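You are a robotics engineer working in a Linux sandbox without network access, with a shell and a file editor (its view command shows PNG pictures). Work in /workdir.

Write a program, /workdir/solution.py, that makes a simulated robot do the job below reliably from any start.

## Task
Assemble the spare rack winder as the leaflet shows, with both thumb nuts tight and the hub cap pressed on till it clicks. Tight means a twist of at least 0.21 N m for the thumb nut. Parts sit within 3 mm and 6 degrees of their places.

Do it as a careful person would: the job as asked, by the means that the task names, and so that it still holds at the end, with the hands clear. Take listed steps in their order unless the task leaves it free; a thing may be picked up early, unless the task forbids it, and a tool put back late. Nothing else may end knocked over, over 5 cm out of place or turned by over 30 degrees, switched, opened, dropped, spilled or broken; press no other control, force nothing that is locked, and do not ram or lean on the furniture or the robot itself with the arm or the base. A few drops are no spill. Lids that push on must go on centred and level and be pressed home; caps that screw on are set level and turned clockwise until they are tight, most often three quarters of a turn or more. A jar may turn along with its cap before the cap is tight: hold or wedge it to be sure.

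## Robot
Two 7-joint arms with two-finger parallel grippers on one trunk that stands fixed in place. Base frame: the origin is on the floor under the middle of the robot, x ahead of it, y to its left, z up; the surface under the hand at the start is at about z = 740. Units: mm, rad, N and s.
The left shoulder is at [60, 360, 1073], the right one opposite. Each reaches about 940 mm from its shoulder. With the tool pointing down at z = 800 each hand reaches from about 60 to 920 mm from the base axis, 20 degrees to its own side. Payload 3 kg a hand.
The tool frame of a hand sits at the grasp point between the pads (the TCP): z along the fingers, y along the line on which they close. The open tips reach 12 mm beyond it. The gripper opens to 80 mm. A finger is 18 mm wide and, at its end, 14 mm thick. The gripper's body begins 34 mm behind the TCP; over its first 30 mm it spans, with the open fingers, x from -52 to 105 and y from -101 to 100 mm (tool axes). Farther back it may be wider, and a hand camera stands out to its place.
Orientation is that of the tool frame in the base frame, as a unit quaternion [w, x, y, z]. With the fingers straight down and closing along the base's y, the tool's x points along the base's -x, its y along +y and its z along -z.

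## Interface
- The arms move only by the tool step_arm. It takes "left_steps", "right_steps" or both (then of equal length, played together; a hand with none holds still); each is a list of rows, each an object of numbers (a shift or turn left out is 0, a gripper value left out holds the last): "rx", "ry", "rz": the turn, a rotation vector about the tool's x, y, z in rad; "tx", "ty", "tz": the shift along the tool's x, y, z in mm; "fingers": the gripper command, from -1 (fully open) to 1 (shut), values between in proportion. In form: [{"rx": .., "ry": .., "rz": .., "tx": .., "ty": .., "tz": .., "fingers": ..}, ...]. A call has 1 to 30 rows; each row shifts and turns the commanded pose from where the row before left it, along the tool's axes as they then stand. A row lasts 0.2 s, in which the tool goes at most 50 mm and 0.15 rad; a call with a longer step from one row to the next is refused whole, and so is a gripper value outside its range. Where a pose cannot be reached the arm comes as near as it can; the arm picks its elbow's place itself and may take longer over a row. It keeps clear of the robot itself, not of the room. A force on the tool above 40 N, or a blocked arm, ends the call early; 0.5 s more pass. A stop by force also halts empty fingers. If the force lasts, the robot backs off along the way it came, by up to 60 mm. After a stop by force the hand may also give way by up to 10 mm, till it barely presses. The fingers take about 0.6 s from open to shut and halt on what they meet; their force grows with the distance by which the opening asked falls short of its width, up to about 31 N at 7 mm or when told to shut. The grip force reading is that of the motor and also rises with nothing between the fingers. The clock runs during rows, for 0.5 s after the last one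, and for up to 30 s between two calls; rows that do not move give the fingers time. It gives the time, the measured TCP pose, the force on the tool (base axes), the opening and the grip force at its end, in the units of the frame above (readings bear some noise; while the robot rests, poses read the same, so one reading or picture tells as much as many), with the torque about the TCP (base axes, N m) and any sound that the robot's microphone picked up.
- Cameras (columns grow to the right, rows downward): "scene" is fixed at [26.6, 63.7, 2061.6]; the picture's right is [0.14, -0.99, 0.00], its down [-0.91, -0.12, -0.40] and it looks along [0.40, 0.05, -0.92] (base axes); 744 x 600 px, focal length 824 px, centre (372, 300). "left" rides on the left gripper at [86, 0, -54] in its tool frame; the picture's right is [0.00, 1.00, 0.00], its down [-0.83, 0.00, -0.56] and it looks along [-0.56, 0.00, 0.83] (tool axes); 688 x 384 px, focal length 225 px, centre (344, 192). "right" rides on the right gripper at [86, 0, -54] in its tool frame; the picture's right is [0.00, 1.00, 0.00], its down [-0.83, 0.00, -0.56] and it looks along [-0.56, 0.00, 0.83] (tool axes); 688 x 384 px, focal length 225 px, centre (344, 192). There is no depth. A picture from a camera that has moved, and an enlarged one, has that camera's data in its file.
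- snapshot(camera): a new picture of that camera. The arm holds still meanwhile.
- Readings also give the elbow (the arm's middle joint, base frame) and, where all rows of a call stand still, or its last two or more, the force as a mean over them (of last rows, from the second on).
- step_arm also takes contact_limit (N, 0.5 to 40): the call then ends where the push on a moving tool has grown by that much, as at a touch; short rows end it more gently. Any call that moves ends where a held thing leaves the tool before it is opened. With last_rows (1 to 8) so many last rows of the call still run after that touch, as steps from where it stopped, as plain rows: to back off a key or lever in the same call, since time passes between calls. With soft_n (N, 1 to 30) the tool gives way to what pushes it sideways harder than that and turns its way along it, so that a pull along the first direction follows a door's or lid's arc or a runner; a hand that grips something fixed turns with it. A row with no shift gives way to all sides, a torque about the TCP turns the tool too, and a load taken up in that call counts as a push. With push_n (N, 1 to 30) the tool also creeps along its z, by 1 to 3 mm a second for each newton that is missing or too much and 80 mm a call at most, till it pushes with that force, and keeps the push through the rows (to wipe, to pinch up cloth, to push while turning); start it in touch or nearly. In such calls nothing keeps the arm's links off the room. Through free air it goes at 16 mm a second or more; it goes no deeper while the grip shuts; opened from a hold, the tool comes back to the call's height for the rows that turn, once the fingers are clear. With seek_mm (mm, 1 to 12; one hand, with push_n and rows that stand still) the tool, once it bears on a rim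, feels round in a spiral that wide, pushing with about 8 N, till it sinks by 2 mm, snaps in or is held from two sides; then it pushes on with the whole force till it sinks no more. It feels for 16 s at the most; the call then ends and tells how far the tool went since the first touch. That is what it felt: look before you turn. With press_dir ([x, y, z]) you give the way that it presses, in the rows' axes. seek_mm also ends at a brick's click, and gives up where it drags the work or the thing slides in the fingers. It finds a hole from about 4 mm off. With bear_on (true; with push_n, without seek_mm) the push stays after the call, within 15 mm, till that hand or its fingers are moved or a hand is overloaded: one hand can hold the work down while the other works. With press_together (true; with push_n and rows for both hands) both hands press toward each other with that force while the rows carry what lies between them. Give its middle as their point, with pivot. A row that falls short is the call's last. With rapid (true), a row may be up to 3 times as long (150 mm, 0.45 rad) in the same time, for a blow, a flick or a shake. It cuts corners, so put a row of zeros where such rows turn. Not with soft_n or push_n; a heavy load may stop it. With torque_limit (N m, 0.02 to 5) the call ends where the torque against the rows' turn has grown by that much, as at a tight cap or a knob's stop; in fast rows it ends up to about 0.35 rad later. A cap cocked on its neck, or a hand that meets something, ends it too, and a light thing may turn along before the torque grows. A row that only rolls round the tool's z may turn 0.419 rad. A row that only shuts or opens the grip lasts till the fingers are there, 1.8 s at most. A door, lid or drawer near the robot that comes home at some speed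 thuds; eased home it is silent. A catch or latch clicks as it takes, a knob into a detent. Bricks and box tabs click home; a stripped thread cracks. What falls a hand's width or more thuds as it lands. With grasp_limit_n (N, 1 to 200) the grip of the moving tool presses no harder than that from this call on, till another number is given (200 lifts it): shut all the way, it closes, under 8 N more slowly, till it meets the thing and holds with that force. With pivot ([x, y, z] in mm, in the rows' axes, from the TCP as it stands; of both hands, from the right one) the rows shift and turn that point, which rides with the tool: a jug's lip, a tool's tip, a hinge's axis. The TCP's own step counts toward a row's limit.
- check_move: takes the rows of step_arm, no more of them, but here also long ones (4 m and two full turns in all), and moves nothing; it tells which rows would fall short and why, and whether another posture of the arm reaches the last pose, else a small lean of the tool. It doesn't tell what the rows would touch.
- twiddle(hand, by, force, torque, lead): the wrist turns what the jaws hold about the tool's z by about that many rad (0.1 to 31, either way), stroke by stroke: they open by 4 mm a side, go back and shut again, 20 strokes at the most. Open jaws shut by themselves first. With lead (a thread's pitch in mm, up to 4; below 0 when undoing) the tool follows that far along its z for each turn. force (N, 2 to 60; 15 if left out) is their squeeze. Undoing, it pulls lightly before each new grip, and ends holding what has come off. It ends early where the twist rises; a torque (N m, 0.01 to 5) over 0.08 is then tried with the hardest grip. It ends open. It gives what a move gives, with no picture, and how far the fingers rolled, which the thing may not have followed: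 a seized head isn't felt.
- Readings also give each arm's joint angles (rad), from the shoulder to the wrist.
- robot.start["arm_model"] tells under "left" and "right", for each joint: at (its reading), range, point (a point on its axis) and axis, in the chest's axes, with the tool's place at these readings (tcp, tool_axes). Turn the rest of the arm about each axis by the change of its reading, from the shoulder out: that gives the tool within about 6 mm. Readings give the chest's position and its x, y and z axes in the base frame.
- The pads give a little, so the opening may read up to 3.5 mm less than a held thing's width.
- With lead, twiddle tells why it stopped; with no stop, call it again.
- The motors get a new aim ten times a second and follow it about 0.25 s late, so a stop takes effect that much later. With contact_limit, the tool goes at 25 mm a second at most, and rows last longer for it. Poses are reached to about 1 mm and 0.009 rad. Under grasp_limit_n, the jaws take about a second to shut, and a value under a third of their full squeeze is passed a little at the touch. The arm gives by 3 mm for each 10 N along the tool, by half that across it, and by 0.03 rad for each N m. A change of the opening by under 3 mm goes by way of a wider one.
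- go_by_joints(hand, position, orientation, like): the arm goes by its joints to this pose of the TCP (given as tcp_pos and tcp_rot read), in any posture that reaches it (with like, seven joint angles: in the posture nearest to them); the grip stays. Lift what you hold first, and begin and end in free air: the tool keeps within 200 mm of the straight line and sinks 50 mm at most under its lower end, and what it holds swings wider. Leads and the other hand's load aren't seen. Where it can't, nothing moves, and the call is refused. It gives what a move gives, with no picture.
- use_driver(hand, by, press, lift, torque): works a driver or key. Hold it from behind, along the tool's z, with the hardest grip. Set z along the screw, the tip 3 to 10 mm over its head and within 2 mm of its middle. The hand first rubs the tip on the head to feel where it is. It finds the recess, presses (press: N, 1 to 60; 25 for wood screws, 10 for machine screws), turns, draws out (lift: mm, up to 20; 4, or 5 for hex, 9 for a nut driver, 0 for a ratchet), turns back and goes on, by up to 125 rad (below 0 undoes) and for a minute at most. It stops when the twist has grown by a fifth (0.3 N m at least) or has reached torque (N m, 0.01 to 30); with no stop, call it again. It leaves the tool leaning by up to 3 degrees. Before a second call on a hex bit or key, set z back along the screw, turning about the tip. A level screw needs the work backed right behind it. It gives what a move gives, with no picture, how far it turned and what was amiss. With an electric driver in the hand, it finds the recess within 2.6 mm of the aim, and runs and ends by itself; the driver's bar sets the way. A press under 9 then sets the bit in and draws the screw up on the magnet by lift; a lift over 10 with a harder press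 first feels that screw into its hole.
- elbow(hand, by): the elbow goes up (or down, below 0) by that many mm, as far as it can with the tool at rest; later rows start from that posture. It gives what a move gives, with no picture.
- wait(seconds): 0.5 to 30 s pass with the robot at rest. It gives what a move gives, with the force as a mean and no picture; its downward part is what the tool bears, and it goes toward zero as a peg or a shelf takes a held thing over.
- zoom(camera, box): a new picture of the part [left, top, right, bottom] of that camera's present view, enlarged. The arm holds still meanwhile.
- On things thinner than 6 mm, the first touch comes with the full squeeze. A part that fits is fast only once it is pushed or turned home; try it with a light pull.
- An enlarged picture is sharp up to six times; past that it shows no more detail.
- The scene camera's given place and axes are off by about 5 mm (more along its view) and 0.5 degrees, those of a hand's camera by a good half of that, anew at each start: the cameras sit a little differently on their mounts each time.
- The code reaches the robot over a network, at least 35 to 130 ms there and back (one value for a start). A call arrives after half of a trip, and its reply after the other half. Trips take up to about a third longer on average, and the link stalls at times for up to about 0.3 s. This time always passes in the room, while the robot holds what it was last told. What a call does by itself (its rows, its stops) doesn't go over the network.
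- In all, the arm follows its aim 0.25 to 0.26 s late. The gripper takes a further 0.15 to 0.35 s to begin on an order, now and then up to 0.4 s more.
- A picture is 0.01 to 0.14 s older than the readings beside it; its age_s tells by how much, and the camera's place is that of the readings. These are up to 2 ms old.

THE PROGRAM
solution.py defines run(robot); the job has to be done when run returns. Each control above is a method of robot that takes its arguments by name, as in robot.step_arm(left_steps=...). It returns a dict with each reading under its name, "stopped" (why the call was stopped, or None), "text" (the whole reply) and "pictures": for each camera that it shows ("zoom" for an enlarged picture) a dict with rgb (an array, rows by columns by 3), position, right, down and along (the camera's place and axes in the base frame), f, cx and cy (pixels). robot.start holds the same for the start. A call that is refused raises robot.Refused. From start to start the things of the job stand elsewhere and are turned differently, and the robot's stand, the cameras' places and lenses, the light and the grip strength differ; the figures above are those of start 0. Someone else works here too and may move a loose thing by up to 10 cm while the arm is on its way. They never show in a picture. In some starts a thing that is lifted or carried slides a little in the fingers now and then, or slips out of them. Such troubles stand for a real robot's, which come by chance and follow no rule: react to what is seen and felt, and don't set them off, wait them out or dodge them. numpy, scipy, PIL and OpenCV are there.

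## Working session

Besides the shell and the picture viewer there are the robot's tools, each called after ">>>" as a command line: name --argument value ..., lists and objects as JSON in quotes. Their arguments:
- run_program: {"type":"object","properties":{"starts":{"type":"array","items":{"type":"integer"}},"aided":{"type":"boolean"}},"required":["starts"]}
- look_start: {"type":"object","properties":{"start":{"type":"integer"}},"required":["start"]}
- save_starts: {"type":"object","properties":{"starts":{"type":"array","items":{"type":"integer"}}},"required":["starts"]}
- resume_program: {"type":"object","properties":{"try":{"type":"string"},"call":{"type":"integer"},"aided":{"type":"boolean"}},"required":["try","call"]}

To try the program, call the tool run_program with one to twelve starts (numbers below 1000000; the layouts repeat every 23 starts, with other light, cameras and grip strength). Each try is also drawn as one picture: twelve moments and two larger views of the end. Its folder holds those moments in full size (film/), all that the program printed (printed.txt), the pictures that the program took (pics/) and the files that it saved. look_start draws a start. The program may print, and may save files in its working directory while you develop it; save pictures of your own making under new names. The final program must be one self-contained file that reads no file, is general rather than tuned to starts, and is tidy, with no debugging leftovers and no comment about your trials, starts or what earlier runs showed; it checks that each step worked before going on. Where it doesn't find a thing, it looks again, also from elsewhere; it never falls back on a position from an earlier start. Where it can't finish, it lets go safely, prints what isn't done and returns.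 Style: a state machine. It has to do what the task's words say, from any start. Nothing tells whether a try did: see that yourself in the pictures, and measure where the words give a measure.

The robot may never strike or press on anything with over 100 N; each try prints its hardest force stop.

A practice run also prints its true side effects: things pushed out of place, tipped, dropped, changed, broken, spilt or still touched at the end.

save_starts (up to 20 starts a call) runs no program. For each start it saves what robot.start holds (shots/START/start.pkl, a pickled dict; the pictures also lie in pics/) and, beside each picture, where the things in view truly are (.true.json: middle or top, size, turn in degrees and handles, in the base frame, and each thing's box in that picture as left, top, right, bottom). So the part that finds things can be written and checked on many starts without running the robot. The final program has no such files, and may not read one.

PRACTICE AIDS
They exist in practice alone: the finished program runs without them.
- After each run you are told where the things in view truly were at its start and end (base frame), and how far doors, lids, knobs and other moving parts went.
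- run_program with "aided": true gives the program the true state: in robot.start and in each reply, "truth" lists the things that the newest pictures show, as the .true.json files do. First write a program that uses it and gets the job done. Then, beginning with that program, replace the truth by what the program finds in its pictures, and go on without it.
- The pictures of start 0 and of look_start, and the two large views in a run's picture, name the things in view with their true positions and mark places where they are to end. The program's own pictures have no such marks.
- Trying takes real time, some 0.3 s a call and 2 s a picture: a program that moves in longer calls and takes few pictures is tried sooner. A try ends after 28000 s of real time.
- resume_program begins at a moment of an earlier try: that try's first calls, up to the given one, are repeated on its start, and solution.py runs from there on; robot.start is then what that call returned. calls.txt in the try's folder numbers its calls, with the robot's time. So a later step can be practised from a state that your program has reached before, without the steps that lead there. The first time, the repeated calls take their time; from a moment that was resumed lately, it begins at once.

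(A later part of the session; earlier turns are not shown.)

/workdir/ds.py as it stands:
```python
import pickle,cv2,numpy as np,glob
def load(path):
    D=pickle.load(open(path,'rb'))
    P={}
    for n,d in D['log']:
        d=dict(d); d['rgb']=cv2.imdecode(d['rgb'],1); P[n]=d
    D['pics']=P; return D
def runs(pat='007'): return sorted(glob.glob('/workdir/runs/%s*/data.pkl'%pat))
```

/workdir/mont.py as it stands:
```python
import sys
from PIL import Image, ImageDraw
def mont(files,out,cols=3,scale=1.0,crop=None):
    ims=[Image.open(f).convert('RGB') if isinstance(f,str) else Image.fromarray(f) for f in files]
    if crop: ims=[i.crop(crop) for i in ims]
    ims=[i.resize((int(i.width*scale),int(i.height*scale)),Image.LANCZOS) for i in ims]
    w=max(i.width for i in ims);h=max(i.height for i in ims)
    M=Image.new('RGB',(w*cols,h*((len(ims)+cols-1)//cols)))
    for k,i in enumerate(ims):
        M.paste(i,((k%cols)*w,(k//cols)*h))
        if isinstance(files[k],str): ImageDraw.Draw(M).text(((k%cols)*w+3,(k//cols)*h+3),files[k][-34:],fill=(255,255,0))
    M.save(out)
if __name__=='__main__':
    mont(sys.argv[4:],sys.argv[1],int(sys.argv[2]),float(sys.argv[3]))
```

```bash
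cd /workdir && cat src/c_view.py src/d_find.py
```

```text
# --------------------------------------------------------------------------
# Pictures and the fitting of shapes to their edges
# --------------------------------------------------------------------------

FLAT = np.eye(6)[:, [0, 1, 5]]


def sample(image, uv):
    """Interpolated values of an image at pixel coordinates of any array shape."""
    flat = (uv.reshape(-1, 2) - 0.5).astype(np.float32)
    rows = -(-len(flat) // 1024)
    grid = np.resize(flat, (rows * 1024, 2)).reshape(rows, 1024, 2)
    out = cv2.remap(image, grid, None, cv2.INTER_LINEAR, borderMode=cv2.BORDER_REPLICATE)
    return out.reshape(rows * 1024, -1)[:len(flat)].reshape(uv.shape[:-1] + image.shape[2:])


def camera_pose(picture):
    axes = np.array([picture[k] for k in ("right", "down", "along")], float).T
    return pose(picture["position"], Rotation.from_matrix(axes).as_matrix())


# Materials by their two log colour ratios, less those of the wooden bench.
WOOD, BEIGE, GREEN, GOLD, RED, BLUE, GREY, STEEL, OTHER, DARK, UNSEEN, EDGE = range(12)
PALETTE = [(WOOD, 0, 0), (WOOD, 0, 0.06), (BEIGE, -0.115, -0.08), (GREEN, -0.46, -0.11), (GREEN, -0.36, -0.13),
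           (GOLD, 0.05, 0.45), (GOLD, -0.1, 0.35), (RED, 0.5, -0.15), (BLUE, -0.55, -0.78), (GREY, -0.17, -0.22),
           (GREY, -0.2, -0.3), (STEEL, -0.27, -0.35), (OTHER, -0.48, -0.48)]


class Camera:
    """A hand's camera: its pose in the tool frame, its lens, and the colour it gives the bench."""

    def __init__(self, picture, tool):
        self.mount = inverse(tool) @ camera_pose(picture)
        self.f, self.middle = picture["f"], np.array([picture["cx"], picture["cy"]], float)
        self.wood = None

    def learn_wood(self, views):
        """Takes the commonest warm colour in the views for the bench."""
        pixels = np.vstack([view.colours(1.2)[::4, ::4].reshape(-1, 3) for view in views])
        pixels = pixels[(pixels[:, 1] > 0.06) & (pixels[:, 1] < 0.4) & (pixels[:, 2] > 0.15) & (pixels[:, 2] < 0.5)]
        for _ in range(3):
            pixels = pixels[np.abs(pixels[:, 1:] - np.median(pixels[:, 1:], 0)).max(1) < 0.08]
        self.wood = np.median(pixels[pixels[:, 0] > np.median(pixels[:, 0])], 0)


class View:
    """One picture. `blockers` are (shape, pose) pairs that may hide what is looked for."""

    def __init__(self, picture, camera, tool, blockers=()):
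        self.rgb, self.camera, self.tool = np.asarray(picture["rgb"]), camera, tool
        self.f, self.middle = picture["f"], np.array([picture["cx"], picture["cy"]], float)
        self.size = np.array(self.rgb.shape[1::-1])
        self.blockers, self.cache = list(blockers), {}

    @property
    def pose(self):
        return self.tool @ self.camera.mount

    @property
    def eye(self):
        return self.pose[:3, 3]

    def project(self, points):
        local = apply(inverse(self.pose), points)
        return self.middle + self.f * local[..., :2] / np.maximum(local[..., 2:], 1e-3)

    def ray(self, uv):
        return unit(self.pose[:3, :3] @ np.append((np.asarray(uv) - self.middle) / self.f, 1))

    def scale(self, point):
        """Pixels to the millimetre at a point."""
        return self.f / max(apply(inverse(self.pose), point)[2], 1.0)

    def shows(self, points, margin=2):
        uv = self.project(points)
        seen = ((uv > margin) & (uv < self.size - margin)).all(-1)
        for shape, where in self.blockers:
            back = inverse(where)
            seen[seen] = ~shape.hides(apply(back, points[seen]), apply(back, self.eye))
        return seen

    def colours(self, blur=0.7):
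        """Log brightness and two log colour ratios, which shadows leave nearly alone."""
        key = ("colours", blur)
        if key not in self.cache:
            r, g, b = cv2.split(np.log(cv2.GaussianBlur(self.rgb.astype(np.float32), (0, 0), blur) + 10))
            self.cache[key] = cv2.merge([(r + g + b) / 3, r - g, g - b])
        return self.cache[key]

    def silhouette(self, things):
        """A mask of the pixels that the (shape, pose) pairs cover."""
        mask = np.zeros(self.rgb.shape[:2], np.uint8)
        for shape, where in things:
            for solid in shape.solids:
                uv = np.clip(self.project(apply(where, solid.corners)), -8000, 8000) - 0.5
                cv2.fillConvexPoly(mask, cv2.convexHull(np.int32(uv * 4)), 1, shift=2)
        return mask

    def materials(self):
        """The material at each pixel."""
        if "materials" not in self.cache:
            light, a, b = cv2.split(self.colours(1.2) - self.camera.wood)
            nearest = np.argmin([2 * (a - pa) ** 2 + (b - pb) ** 2 for _, pa, pb in PALETTE], 0)
            label = np.uint8([entry[0] for entry in PALETTE])[nearest]
            label[np.isin(label, (GREY, STEEL)) & (light < -0.75) | (label <= BEIGE) & (light < -1.1)] = DARK
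            label[cv2.dilate(self.silhouette(self.blockers), np.ones((9, 9))) > 0] = UNSEEN
            self.cache["materials"] = label
        return self.cache["materials"]

    def grain(self, blur):
        """The local edge direction as (cos, sin) of its doubled angle, short where edges are faint."""
        key = ("grain", blur)
        if key not in self.cache:
            image = self.colours(0.7 if blur < 2 else 1.2) * np.float32([1, 2, 2])
            gx, gy = (cv2.Sobel(image, cv2.CV_32F, *d, scale=1 / 8) for d in ((1, 0), (0, 1)))
            xx, xy, yy = ((a * b).sum(2) for a, b in ((gx, gx), (gx, gy), (gy, gy)))
            level = xx + yy + 4 * np.median(xx + yy) + 2e-4
            field = cv2.merge([(xx - yy) / level, 2 * xy / level]).astype(np.float32)
            self.cache[key] = cv2.GaussianBlur(field, (0, 0), blur)
        return self.cache[key]


def trace(shape, where, view, most=600):
    """The shape's visible edge points in a view: places, pixels, unit normals and weights."""
    index = shape.visible(apply(inverse(where), view.eye), most)
    points = apply(where, shape.points[index])
    seen = view.shows(points)
    index, points = index[seen], points[seen]
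    uv = view.project(points)
    step = view.project(points + 0.1 * shape.tangents[index] @ where[:3, :3].T) - uv
    length = np.linalg.norm(step, axis=1) / (0.1 * view.scale(apply(where, shape.centre)))
    return points, uv, unit(step[:, ::-1] * (1, -1)), shape.weights[index] * np.minimum(length, 1)


def find_edges(view, uv, normals, reach):
    """For each pixel, how far along its normal the likeliest edge lies, and how clear it is (0..1)."""
    stride = max(0.7, reach / 10)
    offsets = np.arange(-int(reach / stride) - 2, int(reach / stride) + 3) * stride
    image = view.colours(0.7 if stride < 1.2 else 1.2)
    line = uv[:, None] + offsets[:, None] * normals[:, None]
    side = 1.5 * normals[:, None, ::-1] * (1, -1)
    profile = sum(sample(image, line + k * side) for k in (-1, 0, 1)) * (np.float32([1, 2, 2]) / 3)
    slope = np.linalg.norm(profile[:, 2:] - profile[:, :-2], axis=2)
    left, mid, right = slope[:, :-2], slope[:, 1:-1], slope[:, 2:]
    clear = mid / (mid + 0.12)
    merit = np.where((mid >= left) & (mid >= right), clear, 0) * np.exp(-(offsets[2:-2] / reach) ** 2)
    pick = np.arange(len(uv)), merit.argmax(1)
    fine = 0.5 * (right[pick] - left[pick]) / np.maximum(2 * mid[pick] - left[pick] - right[pick], 1e-6)
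    return offsets[2:-2][pick[1]] + stride * np.clip(fine, -1, 1), np.where(merit[pick] > 0, clear[pick], 0)


def edge_equations(shape, where, view, reach):
    """Linear equations (mm) for the edges' misfit: points, their push directions, misfits, weights."""
    points, uv, normals, weights = trace(shape, where, view)
    if len(points) < 5:
        return np.zeros((0, 3)), np.zeros((0, 3)), np.zeros(0), np.zeros(0)
    scale = view.scale(apply(where, shape.centre))
    window = max(reach * scale, 2.0)
    offset, clear = find_edges(view, uv, normals, window)
    local = apply(inverse(view.pose), points)
    push = np.column_stack([normals, -(normals * local[:, :2]).sum(1) / local[:, 2]]) @ view.pose[:3, :3].T
    size = np.linalg.norm(push, axis=1)
    weights = weights * clear ** 2 / (1 + (offset / (0.35 * window)) ** 2)
    return points, push / size[:, None], offset * local[:, 2] / view.f / size, weights


def moved(where, step, pivot):
    """The pose after a small step (shift, rotation vector) about a pivot."""
    return pose(step[:3]) @ about(pivot, pose(rotation=from_rotvec(step[3:]))) @ where


def fit(shape, where, views, reaches, freedom=np.eye(6), doubt=np.inf, pivot=None):
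    """Draws a pose onto the edges in the views, looking as far as each of the reaches (mm) in turn.

    The columns of `freedom` are the steps allowed; `doubt` is how far the given pose may be off along each.
    """
    own_pivot = shape.centre if pivot is None else apply(inverse(where), pivot)
    damping = freedom.T @ np.diag([0.3] * 3 + [0.3 * shape.radius ** 2] * 3) @ freedom
    gone = np.zeros(freedom.shape[1])
    spring = (0.6 / (gone + doubt)) ** 2
    for reach in reaches:
        pivot = apply(where, own_pivot)
        points, push, misfit, weights = (np.concatenate(column) for column in zip(
            *[edge_equations(shape, where, view, reach) for view in views]))
        rows = np.hstack([push, np.cross(points - pivot, push)]) @ freedom
        normal = rows.T @ (rows * weights[:, None]) + damping + np.diag(spring)
        step = np.linalg.solve(normal, rows.T @ (weights * misfit) - spring * gone)
        where, gone = moved(where, freedom @ step, pivot), gone + step
    return where


def calibrate(shape, where, views, reaches):
    """Fits the cameras' mounts together with the pose of a shape that lies flat on the bench."""
    cameras = list(dict.fromkeys(view.camera for view in views))
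    for reach in reaches:
        size = 3 + 6 * len(cameras)
        normal, right = np.eye(size) * 0.3, np.zeros(size)
        for view in views:
            points, push, misfit, weights = edge_equations(shape, where, view, reach)
            rows, at, axes = np.zeros((len(points), size)), 3 + 6 * cameras.index(view.camera), view.pose[:3, :3]
            rows[:, :3] = np.hstack([push, np.cross(points - where[:3, 3], push) / 50]) @ FLAT
            rows[:, at:at + 6] = -np.hstack([push @ axes, np.cross(points - view.eye, push) @ axes / 400])
            normal += rows.T @ (rows * weights[:, None])
            right += rows.T @ (weights * misfit)
        step = np.linalg.solve(normal, right)
        where = moved(where, FLAT @ (step[:3] / (1, 1, 50)), where[:3, 3])
        for camera, change in zip(cameras, step[3:].reshape(-1, 6)):
            camera.mount = camera.mount @ pose(change[:3], from_rotvec(change[3:] / 400))
    return where


def doubled(normals):
    x, y = normals.T
    return np.column_stack([x * x - y * y, 2 * x * y])


def agreement(shape, where, views, blur=0.8):
    """How well the shape's edges lie on edges of the same direction: about 0 by chance, 1 at best."""
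    total = weight = 0.0
    for view in views:
        _, uv, normals, weights = trace(shape, where, view)
        if len(uv):
            total += weights @ (sample(view.grain(blur), uv) * doubled(normals)).sum(1)
            weight += weights.sum()
    return total / (weight + 5)


def best_shift(shape, where, views, shifts, blur):
    """The best agreement over some shifts of the pose, and that pose; blur is in mm."""
    centre = apply(where, shape.centre)
    total, weight = np.zeros(len(shifts)), 2.0
    for view in views:
        _, uv, normals, weights = trace(shape, where, view, 110)
        if len(uv):
            offsets = view.project(centre + shifts) - view.project(centre)
            grain = view.grain(2 ** round(np.log2(max(blur * view.scale(centre), 1))))
            found = sample(grain, uv + offsets[:, None]).reshape(len(shifts), -1)
            total += found @ (doubled(normals) * weights[:, None]).ravel()
            weight += weights.sum()
    return total.max() / weight, pose(shifts[total.argmax()]) @ where
# --------------------------------------------------------------------------
# Maps of the bench, made from several views
# --------------------------------------------------------------------------

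CELL = 2.0
MAP_CORNER, MAP_SIZE = np.array([250.0, -700.0]), (400, 700)
BOARD_TOP = TABLE + 9


def cells(points):
    """Row and column of the map cells under the points."""
    index = ((points[..., :2] - MAP_CORNER) / CELL).astype(int)
    return np.clip(index[..., 0], 0, MAP_SIZE[0] - 1), np.clip(index[..., 1], 0, MAP_SIZE[1] - 1)


def cell_middles(rows, columns):
    return MAP_CORNER + CELL * (np.stack([rows, columns], -1) + 0.5)


def out_of_reach():
    middles = cell_middles(*np.indices(MAP_SIZE))
    return np.hypot(middles[..., 0] - 60, np.abs(middles[..., 1]) - 360) > 915


def disc(radius):
    reach = int(radius / CELL + 0.5)
    return cv2.getStructuringElement(cv2.MORPH_ELLIPSE, (2 * reach + 1, 2 * reach + 1))


def level_to_picture(view, z):
    """The homography from map (column, row) at a height to a view's pixel indices."""
    x0, y0 = MAP_CORNER + CELL / 2
    level = np.array([[0, CELL, x0], [CELL, 0, y0], [0, 0, z], [0, 0, 1]])
    lens = np.array([[view.f, 0, view.middle[0] - 0.5], [0, view.f, view.middle[1] - 0.5], [0, 0, 1]])
    return lens @ inverse(view.pose)[:3] @ level


def on_level(view, label, z):
    """A view's labels as they fall on the map at a height."""
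    return cv2.warpPerspective(label, level_to_picture(view, z), MAP_SIZE[::-1], borderValue=UNSEEN,
                               flags=cv2.INTER_NEAREST | cv2.WARP_INVERSE_MAP)


class Scan:
    """What views show of the bench. Space is free where one sees the bare bench through it."""

    def __init__(self, views):
        self.views = views
        self.boards = self.find_boards()
        self.floor = np.where(cv2.dilate(self.boards, disc(9)) > 0, BOARD_TOP, TABLE).astype(np.float32)
        inner = cv2.erode(self.boards, disc(6))
        self.labels = []
        for view in views:
            label = view.materials().copy()
            on_board = cv2.warpPerspective(inner, level_to_picture(view, BOARD_TOP), tuple(view.size)) > 0
            bare = np.uint8((label <= GREEN) & ~(on_board & (label == WOOD)))
            _, patch, stats, _ = cv2.connectedComponentsWithStats(cv2.erode(bare, np.ones((5, 5))))
            wide = np.uint8((patch > 0) & (stats[patch, cv2.CC_STAT_AREA] > 500))
            label[(label <= GREEN) & (cv2.dilate(wide, np.ones((3, 3))) == 0)] = EDGE
            self.labels.append(label)
        self.heights = self.carve()
        raised = np.uint8(self.heights > self.floor + 3)
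        wide = cv2.morphologyEx(raised, cv2.MORPH_OPEN, np.ones((int(84 / CELL) | 1,) * 2))
        self.furniture = (cv2.dilate(wide, disc(8)) & cv2.dilate(raised, disc(2))) > 0
        self.fringe = cv2.dilate(wide, disc(16)) > 0
        self.slices = np.array([self.slice(TABLE + z) for z in (7, 13, 19)])

    def slice(self, z):
        return np.array([on_level(view, label, z) for view, label in zip(self.views, self.labels)])

    def find_boards(self):
        votes = np.array([on_level(view, view.materials(), BOARD_TOP) for view in self.views])
        boards = np.zeros(MAP_SIZE, np.uint8)
        for material in (BEIGE, GREEN):
            mask = np.uint8((votes == material).sum(0) > 0.6 * (votes != UNSEEN).sum(0))
            outlines = cv2.findContours(cv2.morphologyEx(mask, cv2.MORPH_OPEN, disc(5)),
                                        cv2.RETR_EXTERNAL, cv2.CHAIN_APPROX_SIMPLE)[0]
            outline = max(outlines, key=cv2.contourArea, default=None)
            if outline is not None and cv2.contourArea(outline) * CELL ** 2 > 120 ** 2:
                cv2.fillConvexPoly(boards, np.int32(cv2.boxPoints(cv2.minAreaRect(outline)).round()), 1)
        return boards

    def carve(self):
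        """The height of each cell. What is too tall to be seen over is taken to lean back from its foot."""
        heights = np.full(MAP_SIZE, np.nan, np.float32)
        for z in TABLE + np.r_[4:64:6, 64:240:12]:
            labels = self.slice(z)
            free = (labels <= GREEN).any(0) & (z > self.floor)
            heights[free & np.isnan(heights)] = z
        heights[np.isnan(heights)] = z
        bare = heights < self.floor + 6
        rows = np.arange(MAP_SIZE[0])[:, None]
        front = np.maximum.accumulate(np.where(bare, rows, -1), 0)
        leaning = np.minimum(heights, TABLE + 15 + 1.5 * CELL * (rows - front))
        heights = np.where(bare | (front < 0), self.floor, np.where(heights > TABLE + 70, leaning, heights))
        return cv2.medianBlur(heights.astype(np.float32), 3)

    def share(self, materials):
        """Per cell, the share of the views that see one of the materials just above the bench."""
        hits = np.isin(self.slices, materials).sum(1)
        seen = (self.slices != UNSEEN).sum(1)
        return np.where(seen >= 2, hits / np.maximum(seen, 1), 0).max(0).astype(np.float32)


def footprint(shape, where, margin=0):
    mask = np.zeros(MAP_SIZE, np.uint8)
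    for solid in shape.solids:
        cv2.fillConvexPoly(mask, cv2.convexHull(np.int32(np.column_stack(cells(apply(where, solid.corners))[::-1]))), 1)
    return cv2.dilate(mask, disc(margin)) > 0
```

```bash
cd /workdir && cat src/e_kinds.py dev.py
```

```text
# --------------------------------------------------------------------------
# Recognition
# --------------------------------------------------------------------------

def resting(tilts, sides=(0,), step=30):
    """Rotations of a part that leans by the tilts toward some sides of its own, at all headings."""
    return [turn(EZ, yaw) @ turn(EY, tilt) @ turn(EZ, -side)
            for tilt in tilts for side in sides for yaw in np.arange(0, 360, step)]


class Kind:
    """A sort of part: its shape and colours, and groups of ways it may lie, likeliest first.

    A toothed part also has a plain shape, for pictures too coarse to show its teeth.
    """

    def __init__(self, name, shape, colours, rests=None, reversible=False, teeth=0, plain=None, span=10):
        self.name, self.shape, self.colours = name, shape, colours
        self.round, self.reversible = rests is None, reversible
        self.teeth, self.plain, self.span = teeth, plain or shape, span
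        overturned = [] if reversible else resting((120, 150)) + [turn(EY, 180)]
        self.rests = rests or [[np.eye(4)], resting((25, 55, 90)) + overturned]


METAL = (GREY, DARK)
K_PLATE = Kind("wall plate", PLATE, (STEEL, DARK), [resting([0], step=6)], span=30)
K_COVER = Kind("cover plate", COVER, METAL, [resting([0], step=6)], span=30)
K_CRANK = Kind("crank handle", CRANK, METAL, [resting([90], (90, -90), 10), resting([0], step=10)], span=45)
K_LARGE = Kind("large gear", LARGE_GEAR, (GOLD,), teeth=46, plain=Shape([rod(34.3, 0, 8), rod(12, 8, 18.6)], bore(4.3, 18.6)))
K_DRUM = Kind("wire drum", DRUM, METAL, reversible=True)
K_RATCHET = Kind("ratchet wheel", RATCHET, METAL, teeth=12, plain=Shape([rod(14.7, 0, 10), rod(7.9, 10, 26)], bore(4.4, 26)))
K_SLEEVE = Kind("spacer sleeve", SLEEVE, METAL, reversible=True)
K_SMALL = Kind("small gear", SMALL_GEAR, (GOLD,), reversible=True, teeth=14, plain=Shape([rod(12.2, 0, 20)], bore(4.4, 20)))
K_NUT = Kind("thumb nut", NUT, (GOLD,))
K_PAWL = Kind("pawl", PAWL, (RED,), [resting([0], step=20), resting([90], (80, -80, 180), 20) + resting([180, 150], step=20)])
K_CAP = Kind("hub cap", CAP, (BLUE, OTHER))
SEARCH_ORDER = [K_PLATE, K_COVER, K_LARGE, K_DRUM, K_PAWL, K_CAP, K_NUT, K_SMALL, K_RATCHET, K_SLEEVE, K_CRANK]


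def colour_match(kind, where, views):
    """The share of the kind's colours inside its silhouette, less that in a band round it."""
    counts = np.zeros((2, 2))
    for view in views:
        label, mask = view.materials(), view.silhouette([(kind.plain, where)])
        x, y, w, h = cv2.boundingRect(mask)
        band = int(np.clip(4 * view.scale(where[:3, 3]), 4, 24))
        crop = np.s_[max(y - band, 0):y + h + band, max(x - band, 0):x + w + band]
        label, mask = label[crop], mask[crop]
        near, far = (cv2.dilate(mask, np.ones((2 * r + 1,) * 2)) for r in (band // 3, band))
        for row, part in zip(counts, (mask > 0, far > near)):
            row += np.isin(label[part], kind.colours).sum(), (label[part] != UNSEEN).sum()
    inside, around = counts[:, 0] / (counts[:, 1] + 20)
    return inside - around


class Thing:
    """A part at a pose. Its likeness is about 0.4 by chance and above 1 for a clear sighting."""

    def __init__(self, kind, where, likeness=0.0):
        self.kind, self.where, self.likeness = kind, where, likeness

    @property
    def centre(self):
        return apply(self.where, self.kind.shape.centre)

    @property
    def corners(self):
        return apply(self.where, self.kind.shape.corners)

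    @property
    def body(self):
        return self.kind.plain, self.where


def judge(kind, where, views):
    return Thing(kind, where, agreement(kind.plain, where, views) + 0.5 * colour_match(kind, where, views))


def likeliest(things):
    return max(things, key=lambda thing: thing.likeness)


def search(kind, rotations, spot, views, span, count):
    """The few poses of the kind near a spot on the bench that best match the edges there."""
    step = 2.5 if span < 20 else 5
    across = np.arange(-span, span + 1, step)
    shifts = lattice(across, across, np.arange(TABLE, BOARD_TOP + 10, 1.8 * step) - spot[2])
    found = []
    for rotation in rotations:
        centre, lowest = apply(rotation, kind.shape.centre), apply(rotation, kind.shape.corners)[:, 2].min()
        start = shift(*(spot[:2] - centre[:2]), spot[2] - lowest) @ rotation
        found.append(best_shift(kind.plain, start, views, shifts, 0.55 * step))
    return [where for _, where in sorted(found, key=lambda entry: -entry[0])[:count]]


def spots(kind, scan, taken):
    """Places where the kind's colours gather, densest first."""
    share = scan.share(kind.colours) ** 2 * ~taken * np.where(scan.fringe, 0.6, 1)
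    size = np.ptp(kind.shape.corners, axis=0)
    blur = (0.2 * size[0] if size[0] > 150 else 0.3 * size[1]) / CELL
    density = cv2.GaussianBlur(share, (0, 0), blur)
    rows, columns = np.nonzero((density == ndimage.maximum_filter(density, int(3 * blur) | 1)) & (density > 0.15))
    found = []
    for k in np.argsort(-density[rows, columns]):
        spot = np.append(cell_middles(rows[k], columns[k]), scan.floor[rows[k], columns[k]])
        if all(np.linalg.norm(spot - other) > 1.3 * kind.span for other in found):
            found.append(spot)
    return found[:10]


def nearest_views(views, point, count):
    seeing = [view for view in views if view.shows(point + lattice((-12, 12), (-12, 12), [10]), 6).sum() >= 3]
    return sorted(seeing, key=lambda view: np.linalg.norm(view.eye - point))[:count]


def sightings(kind, rotations, scan, taken):
    """The best match of the kind at each of its spots."""
    for spot in spots(kind, scan, taken):
        views = nearest_views(scan.views, spot, 4)
        if len(views) >= 2:
            starts = search(kind, rotations, spot, views[:3], kind.span, 2 if kind.round else 4)
            yield likeliest(judge(kind, fit(kind.plain, w, views, (5, 4, 3, 2, 2, 1.5)), views) for w in starts)


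def recognise(wanted, scan, taken):
    """Finds the wanted kinds (a list with repeats) outside the taken cells."""
    wanted, found, doubtful = list(wanted), [], []

    def accept(thing):
        nonlocal taken
        if thing.kind in wanted and not taken[cells(thing.centre)]:
            wanted.remove(thing.kind)
            found.append(thing)
            taken = taken | footprint(*thing.body, 5)

    for group in (0, 1):
        for kind in [kind for kind in SEARCH_ORDER if kind in wanted]:
            for thing in sightings(kind, kind.rests[group], scan, taken) if group < len(kind.rests) else ():
                accept(thing) if thing.likeness > {K_NUT: 1.1, K_CRANK: 0.7}.get(kind, 0.85) else doubtful.append(thing)
                if kind not in wanted:
                    break
    for thing in sorted(doubtful, key=lambda thing: -thing.likeness):
        if thing.likeness > 0.6:
            accept(thing)
    return found


def sharpen(kind, where, views, **limits):
    """Fits a nearly right pose closely, with the teeth in step where there are any."""
    if kind.teeth:
        spins = np.linspace(0, 360 / kind.teeth, 8, endpoint=False)
        where = max((where @ turn(EZ, a) for a in spins), key=lambda w: agreement(kind.shape, w, views, 2))
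    return fit(kind.shape, where, views, (1.2, 1, 0.7, 0.5, 0.4), **limits)


def evidence(kind, where, views):
    """Likeness by the exact shape, with a bonus for a pose that accounts for more edges."""
    length = sum(trace(kind.shape, where, view)[3].sum() for view in views)
    return agreement(kind.shape, where, views, 1.5) + 0.5 * colour_match(kind, where, views) + 0.3 * np.log(length + 1)


def refine(kind, starts, views):
    """The best close fit from the starts, tried again from round it lest it has caught on a shadow."""
    def best(poses):
        return max((sharpen(kind, where, views) for where in poses), key=lambda where: evidence(kind, where, views))

    where = best(starts)
    nudges = np.vstack([np.eye(6)[2:5], -np.eye(6)[2:5]]) * [0, 0, 3.5, 0.09, 0.09, 0]
    pivot = apply(where, kind.shape.centre)
    where = best([where] + [fit(kind.plain, moved(where, nudge, pivot), views, (2, 2, 1.5)) for nudge in nudges])
    return Thing(kind, where, agreement(kind.shape, where, views, 1.5) + 0.5 * colour_match(kind, where, views))


def examine(kind, guess, floor, views):
    """The likeliest pose of the kind where close views show something like the guess."""
    spot = np.append(guess.centre[:2], floor)
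    starts = [guess.where] if guess.kind is kind else []
    for rotations in kind.rests:
        starts += search(kind, rotations, spot, views, 7.5, min(5, len(rotations)))
    things = [judge(kind, fit(kind.plain, where, views, (4, 3, 3, 2, 2, 1.2)), views) for where in starts]
    things.sort(key=lambda thing: -thing.likeness)
    examine.all=things
    return refine(kind, [thing.where for thing in things[:5]], views)
import glob,pickle,sys,time
for f in sorted(glob.glob('/workdir/src/[a-y]_*.py')): exec(compile(open(f).read(),f,'exec'))
from mont import mont
from PIL import Image
import ds
np.set_printoptions(precision=2,suppress=True,linewidth=200)
def draw(view,items,up=1,color=(0,255,0)):
    im=cv2.resize(np.clip(255*(view.rgb/255.)**0.75,0,255).astype(np.uint8),None,fx=up,fy=up,interpolation=cv2.INTER_CUBIC)
    for shape,where in items:
        _,uv,n,w=trace(shape,where,view)
        for p in uv*up-0.5: cv2.circle(im,(int(round(p[0]*16)),int(round(p[1]*16))),12,color,-1,cv2.LINE_AA,4)
    return im
def pk(name,cams,run='006_start0'):
    d=pickle.load(open(f'/workdir/runs/{run}/my_{name}.pkl','rb'))
    return d
def geofit(build,params,free,poses,views,reaches,cams=(),posefree=None,verbose=True):
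    """views: list of (pose index, View). Joint fit of shape params, poses and camera errors."""
    params=dict(params); poses=list(poses)
    for reach in reaches:
        sh=build(**params); d=[]
        for k in free:
            s2=build(**{**params,k:params[k]+0.003})
            d.append((s2.points-sh.points)/0.003 if s2.points.shape==sh.points.shape else np.zeros_like(sh.points))
        n=len(free)+6*len(poses)+6*len(cams); H=np.eye(n)*0.05; g=np.zeros(n); res=[]
        for i,v in views:
            W=poses[i]; pts,push,mis,w=edge_equations(sh,W,v,reach)
            idx,_=sh.visible(apply(inverse(W),v.eye)); idx=idx[v.shows(apply(W,sh.points[idx]))]
            J=np.zeros((len(pts),n))
            for k in range(len(free)): J[:,k]=((d[k][idx]@W[:3,:3].T)*push).sum(1)
            o=len(free)+6*i; J[:,o:o+6]=np.hstack([push,np.cross(pts-W[:3,3],push)/30])*(1 if posefree is None else np.array(posefree))
            if v.camera in cams:
                o=len(free)+6*len(poses)+6*cams.index(v.camera); R=v.pose[:3,:3]
                J[:,o:o+6]=-np.hstack([push@R,np.cross(pts-v.eye,push)@R/200])
            H+=J.T@(J*w[:,None]); g+=J.T@(w*mis); res.append(np.sqrt((w*mis**2).sum()/w.sum()))
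        x=np.linalg.solve(H,g)
        for k,name in enumerate(free): params[name]+=x[k]
        for i in range(len(poses)):
            o=len(free)+6*i; poses[i]=moved(poses[i],x[o:o+6]/[1,1,1,30,30,30],poses[i][:3,3])
        for i,c in enumerate(cams):
            o=len(free)+6*len(poses)+6*i; c.mount=c.mount@pose(x[o:o+3],from_rotvec(x[o+3:o+6]/200))
    if verbose:
        print({k:round(float(v),2) for k,v in params.items()},'rms',np.array(res))
        for W in poses: print(' pose',W[:3,3],np.degrees(to_rotvec(W)))
        for c in cams: print(' cam',c.mount[:3,3],np.degrees(to_rotvec(inverse(MOUNT)@c.mount)))
    return params,poses

MOUNT=pose((86,0,-54),Rotation.from_matrix(np.array([[0,1,0],[-.8262,0,-.5634],[-.5634,0,.8262]]).T).as_matrix())
def tcp(st,h):
    q=list(st[h+'_tcp_rot']); return pose(st[h+'_tcp_pos'],Rotation.from_quat(q[1:]+q[:1]).as_matrix())
def newcam(m=None):
    c=Camera.__new__(Camera); c.mount=MOUNT.copy() if m is None else m; c.f=224.9; c.middle=np.array([344.,192]); c.wood=None; return c
def handof(d): return min(('left','right'),key=lambda h:np.linalg.norm((tcp(d['state'],h)@MOUNT)[:3,3]-d['position']))
def mkview(d,cams):
    h=handof(d); T=tcp(d['state'],h); v=View(d,cams[h],T); v.hand=h; v.opening=d['state'][h+'_opening']
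    v.blockers=hand_parts(T,v.opening)
    return v
def ortho(v,W,half,res,z=0,grid=5):
    xs=np.arange(-half[0],half[0],res)+res/2; ys=np.arange(half[1],-half[1],-res)-res/2
    X,Y=np.meshgrid(xs,ys); P=apply(W,np.stack([X,Y,0*X+z],-1))
    im=sample(v.rgb,v.project(P)); im=np.clip(255*(im/255.)**0.65,0,255).astype(np.uint8).copy()
    for g in np.arange(-200,201,grid):
        c=(255,255,0) if g==0 else (0,255,255)
        x=int((g+half[0])/res); y=int((half[1]-g)/res)
        if 0<=x<im.shape[1]: im[::4,x]=c
        if 0<=y<im.shape[0]: im[y,::4]=c
    return im

LC=np.array([(150,100,50),(200,200,140),(0,160,0),(255,200,0),(255,0,0),(0,0,255),(255,255,255),(0,220,220),(255,0,255),(0,0,0),(90,90,120)],np.uint8)
def load007(r):
    D=ds.load(r); C={h:newcam() for h in('left','right')}
    V={n:mkview(d,C) for n,d in D['pics'].items()}
    for h in C: C[h].learn_wood([v for n,v in V.items() if n.startswith('sv') and v.hand==h])
    return D,C,V
def bundle(items,cams,reaches):
    for reach in reaches:
        n=6*len(items)+6*len(cams); H=np.eye(n)*0.3; g=np.zeros(n)
        for i,(sh,W,V) in enumerate(items):
            H[6*i+2:6*i+5,6*i+2:6*i+5]+=np.eye(3)*1e4
            for v in V:
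                pts,push,mis,w=edge_equations(sh,W,v,reach)
                J=np.zeros((len(pts),n)); o=6*i; J[:,o:o+6]=np.hstack([push,np.cross(pts-W[:3,3],push)/30])
                o=6*len(items)+6*cams.index(v.camera); R=v.pose[:3,:3]
                J[:,o:o+6]=-np.hstack([push@R,np.cross(pts-v.eye,push)@R/200])
                H+=J.T@(J*w[:,None]); g+=J.T@(w*mis)
        x=np.linalg.solve(H,g)
        for i,it in enumerate(items): it[1]=moved(it[1],x[6*i:6*i+6]/[1,1,1,30,30,30],it[1][:3,3])
        for i,c in enumerate(cams):
            o=6*len(items)+6*i; c.mount=c.mount@pose(x[o:o+3],from_rotvec(x[o+3:o+6]/200))
def calibrated(r):
    import os
    D,C,V=load007(r); f=r.replace('data.pkl','mounts.pkl')
    if not os.path.exists(f):
        PX,PY=D['plate']; vs=[v for n,v in V.items() if n.startswith(('sv','plate'))]
        it=[[PLATE,shift(PX,PY,740)@turn(EZ,-90),vs]]
        bundle(it,list(C.values()),(6,6,5,4,3,3,2,2,1.5,1,1,.7,.7))
        print(r,it[0][1][:3,3]-[PX,PY,740],heading(it[0][1][:3,0]),[(c.mount[:3,3],np.degrees(to_rotvec(c.mount@inverse(MOUNT)))) for c in C.values()],agreement(PLATE,it[0][1],vs))
        pickle.dump({h:C[h].mount for h in C},open(f,'wb'))
    for h,m in pickle.load(open(f,'rb')).items(): C[h].mount=m
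    return D,C,V
```

```bash
cd /workdir && cat x_rig.py x_lib.py x7.py x8.py mk.sh c10.py c7.py c8.py ds.py mont.py
```

```text
import pickle,time
np.set_printoptions(precision=2,suppress=True,linewidth=200)
def finger_value(opening): return float(np.clip(1-opening/40,-1,1))
class Rig:
    def __init__(self,robot):
        self.robot,self.now=robot,robot.start; self.log=[]; self.n=0
    def call(self,control,**arguments):
        reply=getattr(self.robot,control)(**arguments)
        if 'left_tcp_pos' in reply: self.now=reply
        return reply
class Arm:
    def __init__(self,rig,name,mount):
        self.rig,self.name=rig,name
        self.camera=Camera.__new__(Camera); self.camera.mount=np.array(mount); self.camera.f=224.9; self.camera.middle=np.array([344.,192])
    def read(self,k): return np.array(self.rig.now[self.name+'_'+k],float)
    @property
    def tool(self):
        w,x,y,z=self.read('tcp_rot'); return pose(self.read('tcp_pos'),Rotation.from_quat([x,y,z,w]).as_matrix())
    def rows(self,targets,step=45,swing=0.14):
        rows=[];here=self.tool
        for target in targets:
            d=target[:3,3]-here[:3,3]; rv=to_rotvec(inverse(here)@target)
            n=int(max(1,np.ceil(np.linalg.norm(d)/step),np.ceil(np.linalg.norm(rv)/swing)))
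            for k in range(n):
                t=(here[:3,:3]@from_rotvec(rv*k/n)).T@d/n
                rows.append(dict(zip(('tx','ty','tz','rx','ry','rz'),map(float,[*t,*(rv/n)]))))
            here=target
        return rows
    def play(self,rows,**o):
        for i in range(0,len(rows),30):
            r=self.rig.call('step_arm',**{self.name+'_steps':rows[i:i+30]},**o)
            if r['stopped']: break
        return r
    def say(self,label,r=None):
        r=r or self.rig.now
        print(label,self.name,'t',r['clock'],'p',self.tool[:3,3],'F',self.read('force'),'T',self.read('wrist_torque'),'op',self.read('opening'),self.read('grip_force'),r['stopped'] or '',{k:v for k,v in r.items() if 'sound' in k or 'heard' in k})
    def go(self,*targets,step=45,swing=0.14,opening=None,hold=2,**o):
        rows=self.rows(targets,step,swing)+[{'tx':0.0}]*hold
        if opening is not None: rows[0]['fingers']=finger_value(opening)
        return self.play(rows,**o)
    def settle(self,target):
        for i in range(4):
            T=self.tool; e=target[:3,3]-T[:3,3]; a=np.degrees(np.linalg.norm(to_rotvec(inverse(T)@target)))
            d=np.where(np.abs(e)>0.62,np.round(e),0)
            if not d.any() and a<0.6: break
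            self.go(pose(T[:3,3]+d,(T if a<0.6 else target)[:3,:3]),hold=1)
        print('  settle',i,target[:3,3]-self.tool[:3,3],np.degrees(to_rotvec(target@inverse(self.tool))))
    def by(self,v,**o): return self.go(pose(v)@self.tool,**o)
    def grip(self,opening,**o):
        return self.play([{'fingers':finger_value(opening)}],**o)
    def look(self,points,name):
        c=self.camera; loc=apply(inverse(self.tool@c.mount),points); uv=c.middle+c.f*loc[:,:2]/loc[:,2:]
        lo=np.clip(uv.min(0)-8,0,None); hi=np.minimum(uv.max(0)+8,(688,384))
        p=self.rig.call('zoom',camera=self.name,box=[int(lo[0]),int(lo[1]),int(hi[0]),int(hi[1])])['pictures']['zoom']
        v=View(p,c,self.tool,fingers(self.tool,float(self.read('opening'))))
        d=dict(p); d['state']={k:v for k,v in self.rig.now.items() if k not in('pictures','text','arm_model')}
        pickle.dump(d,open('my_%s.pkl'%name,'wb')); cv2.imwrite('my_%s.png'%name,p['rgb'][...,::-1])
        return v
    def view(self,points,yaw,angle,z,name,pitch=0):
        P=(points.min(0)+points.max(0))/2; T=hand_down((0,0,z),yaw,pitch); eye=(T@self.camera.mount)[:3,3]
        want=P+apply(turn(EZ,yaw),[-(eye[2]-P[2])*np.tan(np.radians(angle)),0,eye[2]-P[2]])
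        self.go(pose(want-eye)@T); return self.look(points,name)
def show(W): return '%s tilt %s yaw %.1f'%(W[:3,3],np.degrees(W[:2,2]),heading(W[:3,0]))
def spin_fit(sh,W,V,period):
    W=fit(sh,W,V,freedom=np.eye(6)[:,:3])
    if period: W=max((W@turn(EZ,a) for a in np.linspace(0,period,8,endpoint=False)),key=lambda w:agreement(sh,w,V))
    return fit(sh,W,V,(1,1,.6,.4,.4))

def brief(r): return [l for l in r['text'].split('\n') if not l.startswith(('left_','right_','clock','chest','left joints','right joints'))]
PL=shift(617.76,70.17,740)@turn(EZ,-90)
FLAT=np.eye(6)[:,[0,1,5]]
def post(n): return apply(PL,(POSTS[n][0],POSTS[n][1],POSTS[n][3]))
def plate(a,move=True):
    global PL
    n='pl%d'%a.rig.n; a.rig.n+=1
    v=a.view(apply(PL,PLATE.corners),0,30,900,n) if move else a.look(apply(PL,PLATE.corners),n)
    PL=fit(PLATE,PL,[v],freedom=FLAT); print('  plate',show(PL),agreement(PLATE,PL,[v]))
def pick(a,name,sh,W,at,op,yaw=0,pitch=0):
    print('=====',name)
    c=apply(W,sh.corners)
    a.go(pose((*a.tool[:2,3],max(900,a.tool[2,3])),a.tool[:3,:3]),opening=op)
    V=[a.view(c,0,5,880,name+'_a'),a.view(c,0,45,870,name+'_b')]
    W=spin_fit(sh,W,V,0); print('found',show(W),agreement(sh,W,V))
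    T=hand_down(apply(W,at),yaw,pitch)
    a.go(shift(0,0,60)@T); a.go(shift(0,0,25)@T,step=20); a.settle(shift(0,0,25)@T)
    r=a.by((0,0,-25),step=10,contact_limit=6,hold=1); a.say('down',r)
    held=inverse(a.tool)@W
    r=a.grip(0); a.say('grip',r)
    a.by((0,0,30),step=15,hold=1); a.go(pose((*T[:2,3],920),T[:3,:3])); a.say('lift')
    return inhand(a,sh,held,name+'_c')
def inhand(a,sh,held,name):
    v=a.look(apply(a.tool@held,sh.corners),name); W1=spin_fit(sh,a.tool@held,[v],0); h1=inverse(a.tool)@W1
    print('in hand',show(inverse(held)@h1),agreement(sh,W1,[v])); return h1
def over(a,held,goal,yaw=None,gap=3):
    T=goal@inverse(held)
    if yaw is not None:
        T=about(goal[:3,3],turn(EZ,yaw-heading(-T[:3,0])))@T
    if np.linalg.norm((T-a.tool)[:2,3])>10: a.go(pose((*T[:2,3],920),T[:3,:3]),step=35)
    a.go(shift(0,0,gap+5)@T,step=20); a.settle(shift(0,0,gap)@T)
def rel(a,held,tip): return (a.tool@held)[:3,3]-[*tip[:2],740]
def free(a,op):
    r=a.grip(op); a.say('release',r); print(brief(r))
    a.go(pose((*a.tool[:2,3],920),a.tool[:3,:3]),step=20)
def track(a,name,z):
    global PL
    W=PL@shift(0,0,55.3); N=PL@shift(72,0,z)
    v=a.look(apply(PL,np.array([(x,y,zz) for x in(20,100) for y in(-40,40) for zz in(55,80)])),name)
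    v.blockers.append((NUT,N)); W=fit(COVER,W,[v],(4,4,3,2,1,.6,.4),freedom=FLAT); ag=agreement(COVER,W,[v]); v.blockers.pop()
    old=post('right stud'); PL=W@shift(0,0,-55.3); N=PL@shift(72,0,z)
    N=fit(NUT,N,[v],(2,2,1,.6),freedom=np.eye(6)[:,[2]]); N1=fit(NUT,N,[v],(2,1,.6,.4),freedom=np.eye(6)[:,:2])
    print('    stud moved',post('right stud')-old,'yaw %.1f'%heading(PL[:3,0]),'%.2f'%ag,'nut',(inverse(PL)@N1)[:3,3],'%.2f'%agreement(NUT,N1,[v]))
    return N[2,3]-740

def probe(robot):
    rig=Rig(robot); a=L=Arm(rig,'left',MOUNTS['left']); R=Arm(rig,'right',MOUNTS['right'])
    R.go(hand_down((450,-450,1000))); tip=post('shaft'); a.grip(20)
    for yaw,pts in ((0,[(20,0),(26,0),(33,0),(45,0),(70,0),(84,0),(95,0),(108,0),(95,20),(95,-20),(-20,0),(-26,0),(-33,0),(-45,0),(-58,0),(-42,20),(-42,-20),(-42,-45),(-42,45)]),(-90,[(0,70),(0,95),(0,106),(17,70),(23,70),(29,70),(-23,70),(0,33),(0,39),(0,45)])):
        for x,y in pts:
            T=hand_down((0,0,tip[2]),yaw); T=pose(tip-apply(T,(x,y,0)))@T
            if np.linalg.norm(to_rotvec(inverse(a.tool)@T))>0.2: a.go(shift(0,0,50)@a.tool,shift(0,0,50)@T)
            top=-22 if not(x==0 and y<50) else 0
            a.go(pose((*a.tool[:2,3],T[2,3]+top),T[:3,:3]),shift(0,0,top)@T,hold=1)
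            r=a.by((0,0,-64-top),step=5,contact_limit=3,hold=0)
            print(yaw,(x,y),apply(inverse(a.tool),tip),bool(r['stopped']))
    a.by((0,0,100)); plate(a)
def screw(a,stud,W,name):
    held=pick(a,name,NUT,W,(0,0,17.5),48)
    tip=post(stud); over(a,held,pose(tip),90+62)
    print('start',rel(a,held,tip),a.read('joint angles'))
    r=a.by((0,0,-13),step=2,contact_limit=8,hold=1); a.say('insert',r); print('   bottom at',rel(a,held,tip))
    a.play([{'tz':1.0},{'tx':0.0},{'tx':0.0}]); a.say('press')
    z=71; w,n=0.36,6
    for k in range(24):
        r=a.play([{'fingers':1.0}]+[{'rz':w,'tz':w*0.2}]*n,torque_limit=0.12); print(k,w,'t',r['clock'],rel(a,held,post(stud)),a.read('force'),a.read('wrist_torque'),a.read('opening'),heading(-a.tool[:3,0]),r['stopped'])
        if r['stopped']: break
        r=a.play([{'fingers':finger_value(40)}]+[{'rz':-w}]*n); z-=w*n*0.2
        if k%2==0:
            z=track(a,'t%d'%k,z); tip=post(stud)
            e=np.array([*tip[:2],740+z+17.5])-a.tool[:3,3]
            if np.abs(e).max()>1: a.by(np.round(e),hold=1)
    for k in range(10):
        r=a.play([{'rz':0.04}]+[{'tx':0.0}]*2); print('   fine',a.read('wrist_torque'),a.read('force'),heading(-a.tool[:3,0]),brief(r))
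        if abs(a.read('wrist_torque')[2])>0.4: break
    r=a.grip(36); track(a,'end',z)
    free(a,36); plate(a)
def run(robot):
    if robot.start['clock']<10: return probe(robot)
    rig=Rig(robot); L=Arm(rig,'left',MOUNTS['left']); a=R=Arm(rig,'right',MOUNTS['right'])
    plate(a); screw(a,'right stud',shift(440,-170,740),'nut1')
def run(robot):
    rig=Rig(robot); L=Arm(rig,'left',MOUNTS['left']); a=R=Arm(rig,'right',MOUNTS['right'])
    plate(a)
    a.go(hand_down((600,-50,920),0))
    W=pose((632.32,-80.58,759.14),from_rotvec(np.radians([63.73,-76.11,-78.76])))
    c=apply(W,CRANK.corners); V=[a.view(c,0,5,880,'crank_a'),a.view(c,0,45,870,'crank_b')]; W=fit(CRANK,W,V); print(W,agreement(CRANK,W,V))
    u=W[:3,2]; yaw=heading(-u)-180+0; yaw=wrap(heading(u)); print('u',u,yaw)
    # the camera side is opposite to u
    yaw=wrap(heading(u)); 
    if yaw<-120: yaw+=360
    T=hand_down(apply(W,(80,0,53))+(0,0,6),yaw,40)
    a.go(hand_down((*T[:2,3],900),yaw/2,0),hand_down((*T[:2,3],880),yaw,40),opening=44); a.go(shift(0,0,25)@T,step=20); a.settle(shift(0,0,25)@T); print(a.read('joint angles'))
    r=a.by((0,0,-25),step=10,contact_limit=6,hold=1); a.say('down',r)
    held=inverse(a.tool)@W
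    r=a.grip(0); a.say('grip',r); a.by((0,0,30),step=15,hold=1); a.by((0,0,130),step=30)
    held=inhand(a,CRANK,held,'crank_c')
    tip=post('shaft'); a.go(hand_down((600,-50,960),yaw,0),hand_down((600,-50,960),50,0))
    T=pose(tip+(0,0,40))@turn(EZ,140)@inverse(held); a.go(T); print(a.read('joint angles'),show(a.tool@held))
    held=inhand(a,CRANK,held,'crank_d')
    T=pose(tip+(0,0,8))@turn(EZ,140)@inverse(held); a.go(T,step=20)
    held=inhand(a,CRANK,held,'crank_e')
    T=pose(tip+(0,0,3))@turn(EZ,140)@inverse(held); a.settle(T); print('start',rel(a,held,tip),show(a.tool@held))
    for dz in (-8,-10,-10,-10,-8):
        r=a.by((0,0,dz),step=3,contact_limit=5,hold=1); a.say('insert',r); print('   ',show(inverse(PL)@a.tool@held))
    inhand(a,CRANK,held,'crank_f')
    r=a.grip(40); a.go(a.tool@shift(0,0,-40),step=15); a.by((0,0,60)); a.go(hand_down((560,-50,940),0,0)); plate(a)
    W=PL@shift(25,0,63.3)@turn(EZ,230); v=a.view(apply(W,CRANK.corners),0,35,920,'crank_g'); W=fit(CRANK,W,[v]); print('crank',show(inverse(PL)@W),agreement(CRANK,W,[v]))
    T=hand_down(apply(W,(0,0,31)),heading(W[:3,0])); a.go(hand_down((*T[:2,3],920),70),shift(0,0,60)@T,opening=34); a.go(shift(0,0,20)@T); a.settle(shift(0,0,20)@T); r=a.by((0,0,-20),step=5,contact_limit=6); a.say('hub',r)
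    a.grip(0); a.say('grip'); d=np.radians(heading(W[:3,0])+50); r=a.play([{'rz':d/14}]*14+[{'tx':0.0}],torque_limit=0.3); a.say('turned',r); free(a,32)
    W=PL@shift(25,0,63.3)@turn(EZ,40); v=a.view(apply(W,CRANK.corners),0,35,920,'crank_h'); W=fit(CRANK,W,[v]); print('crank',show(inverse(PL)@W),agreement(CRANK,W,[v])); plate(a)
    held=pick(a,'cap',CAP,shift(707,-63,749),(0,0,15),42)
    over(a,held,pose(tip),0); held=inhand(a,CAP,held,'cap_d'); tip=post('shaft'); over(a,held,pose(tip),0); print('start',rel(a,held,tip))
    for k in range(24):
        r=a.by((0,0,-2 if k<5 else -1),step=2,hold=2); print('   ',rel(a,held,tip),a.read('force'),brief(r))
        if r['stopped'] or a.read('force')[2]>30: break
    print({k:v for k,v in r.items() if k not in('text',) and not k.startswith(('left','right'))})
    inhand(a,CAP,held,'cap_e')
    free(a,40); plate(a)
#!/bin/bash
cd /workdir; cat src/a_geom.py src/b_parts.py src/c_view.py x_rig.py x_m0.py "$@" > solution.py
from dev import *
rng=np.random.default_rng(0)
for i in sys.argv[1:]:
    r=ds.runs()[int(i)]; D,C,V=load007(r); PX,PY=D['plate']; good=pickle.load(open(r.replace('data.pkl','mounts.pkl'),'rb'))
    t=time.time(); vs=[V[n] for n in('sv0_left','sv0_right','sv1_left','sv1_right')]
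    S=Scan(vs); F=list(sightings(K_PLATE,K_PLATE.rests[0],S,out_of_reach())); F.sort(key=lambda f:-f.likeness); W=F[0].where
    t1=time.time()-t
    W=shift(*W[:2,3],740)@turn(EZ,heading(W[:3,0]))
    e0=W[:2,3]-[PX,PY],heading(W[:3,0])
    pv=[v for n,v in V.items() if n.startswith('plate')]
    W=calibrate(PLATE,W,pv,(10,10,8,8,6,6,4,4,3,2,1.5,1,1,.7,.7)); h=pv[0].hand
    print(i,'%.1fs'%t1,['%.2f'%f.likeness for f in F[:3]],e0[0],'%.1f'%e0[1],'->',W[:2,3]-[PX,PY],'%.2f'%heading(W[:3,0]),C[h].mount[:3,3]-good[h][:3,3],['%.2f'%agreement(PLATE,W,[v]) for v in pv])
from dev import *
ALL=[K_COVER,K_LARGE,K_DRUM,K_DRUM,K_CRANK,K_PAWL,K_CAP,K_NUT,K_NUT,K_SMALL,K_RATCHET,K_SLEEVE,K_SLEEVE]
for i in sys.argv[1:]:
    D,C,V=calibrated(ds.runs()[int(i)]); sv=[v for n,v in V.items() if n.startswith('sv')]
    t=time.time(); S=Scan(sv); PX,PY=D['plate']; taken=footprint(PLATE,shift(PX,PY,740)@turn(EZ,-90),4)|S.furniture|out_of_reach()
    F=recognise(ALL,S,taken); out=[]
    for f in F:
        tr=[t_ for t_ in D['truth'] if t_['name']==f.kind.name]
        e=min([(np.linalg.norm(f.centre-t_['centre']),t_['tilt']) for t_ in tr] or [(999,0)]); ti=angle_between(f.where[:3,2],EZ)
        out.append('%s %.2f%s'%(f.kind.name.replace(' ','')[:7],f.likeness,'(e%.0f t%.0f/%d)'%(e[0],ti,e[1]) if e[0]>3 or abs(ti-e[1])>12 else ''))
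    miss=list(ALL); [miss.remove(f.kind) for f in F]
    print(i,'%.0fs'%(time.time()-t),', '.join(out),'MISS',[k.name for k in miss])
    pickle.dump([(f.kind.name,f.where) for f in F],open(ds.runs()[int(i)].replace('data.pkl','found.pkl'),'wb'))
from dev import *
KN={k.name:k for k in SEARCH_ORDER}
ims=[]
for i in sys.argv[2:]:
    r=ds.runs()[int(i)]; D,C,V=calibrated(r); F=[Thing(KN[n],w) for n,w in pickle.load(open(r.replace('data.pkl','found.pkl'),'rb'))]
    for k,t in enumerate(D['truth']):
        vs=[v for n,v in V.items() if n.startswith('%s%d_'%(t['name'].replace(' ','_'),k))]
        if not vs or not any(w in t['name'] for w in ('cap','crank','nut','cover')): continue
        g=min(F,key=lambda f:np.linalg.norm(f.centre-t['centre'])); kind=KN[t['name']]; t0=time.time()
        th=examine(kind,g,740,vs); t1=time.time()-t0; ti=angle_between(th.where[:3,2],EZ)
        rival=[evidence(kind,sharpen(kind,a.where,vs),vs)-evidence(kind,th.where,vs) for a in examine.all if angle_between(a.where[:3,2],th.where[:3,2])>30 and not(kind.reversible and angle_between(a.where[:3,2],th.where[:3,2])>150)]
        top=examine.all[0].likeness
        alt={K_NUT:K_SMALL,K_SMALL:K_NUT}.get(kind)
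        print(i,'%-13s %.1fs L%.2f plain %.2f rival %.2f e%.1f t%.0f/%d'%(kind.name,t1,th.likeness,top,max(rival or [-9]),np.linalg.norm(th.centre-t['centre']),ti,t['tilt']),'ALT %.2f'%examine(alt,g,740,vs).likeness if 0 else '')
        if t['tilt']>5: ims.append(draw(vs[1],[(kind.shape,th.where)]))
mont(ims,sys.argv[1],5,0.55)
import pickle,cv2,numpy as np,glob
def load(path):
    D=pickle.load(open(path,'rb'))
    P={}
    for n,d in D['log']:
        d=dict(d); d['rgb']=cv2.imdecode(d['rgb'],1); P[n]=d
    D['pics']=P; return D
def runs(pat='007'): return sorted(glob.glob('/workdir/runs/%s*/data.pkl'%pat))
import sys
from PIL import Image, ImageDraw
def mont(files,out,cols=3,scale=1.0,crop=None):
    ims=[Image.open(f).convert('RGB') if isinstance(f,str) else Image.fromarray(f) for f in files]
    if crop: ims=[i.crop(crop) for i in ims]
    ims=[i.resize((int(i.width*scale),int(i.height*scale)),Image.LANCZOS) for i in ims]
    w=max(i.width for i in ims);h=max(i.height for i in ims)
    M=Image.new('RGB',(w*cols,h*((len(ims)+cols-1)//cols)))
    for k,i in enumerate(ims):
        M.paste(i,((k%cols)*w,(k//cols)*h))
        if isinstance(files[k],str): ImageDraw.Draw(M).text(((k%cols)*w+3,(k//cols)*h+3),files[k][-34:],fill=(255,255,0))
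    M.save(out)
if __name__=='__main__':
    mont(sys.argv[4:],sys.argv[1],int(sys.argv[2]),float(sys.argv[3]))
```

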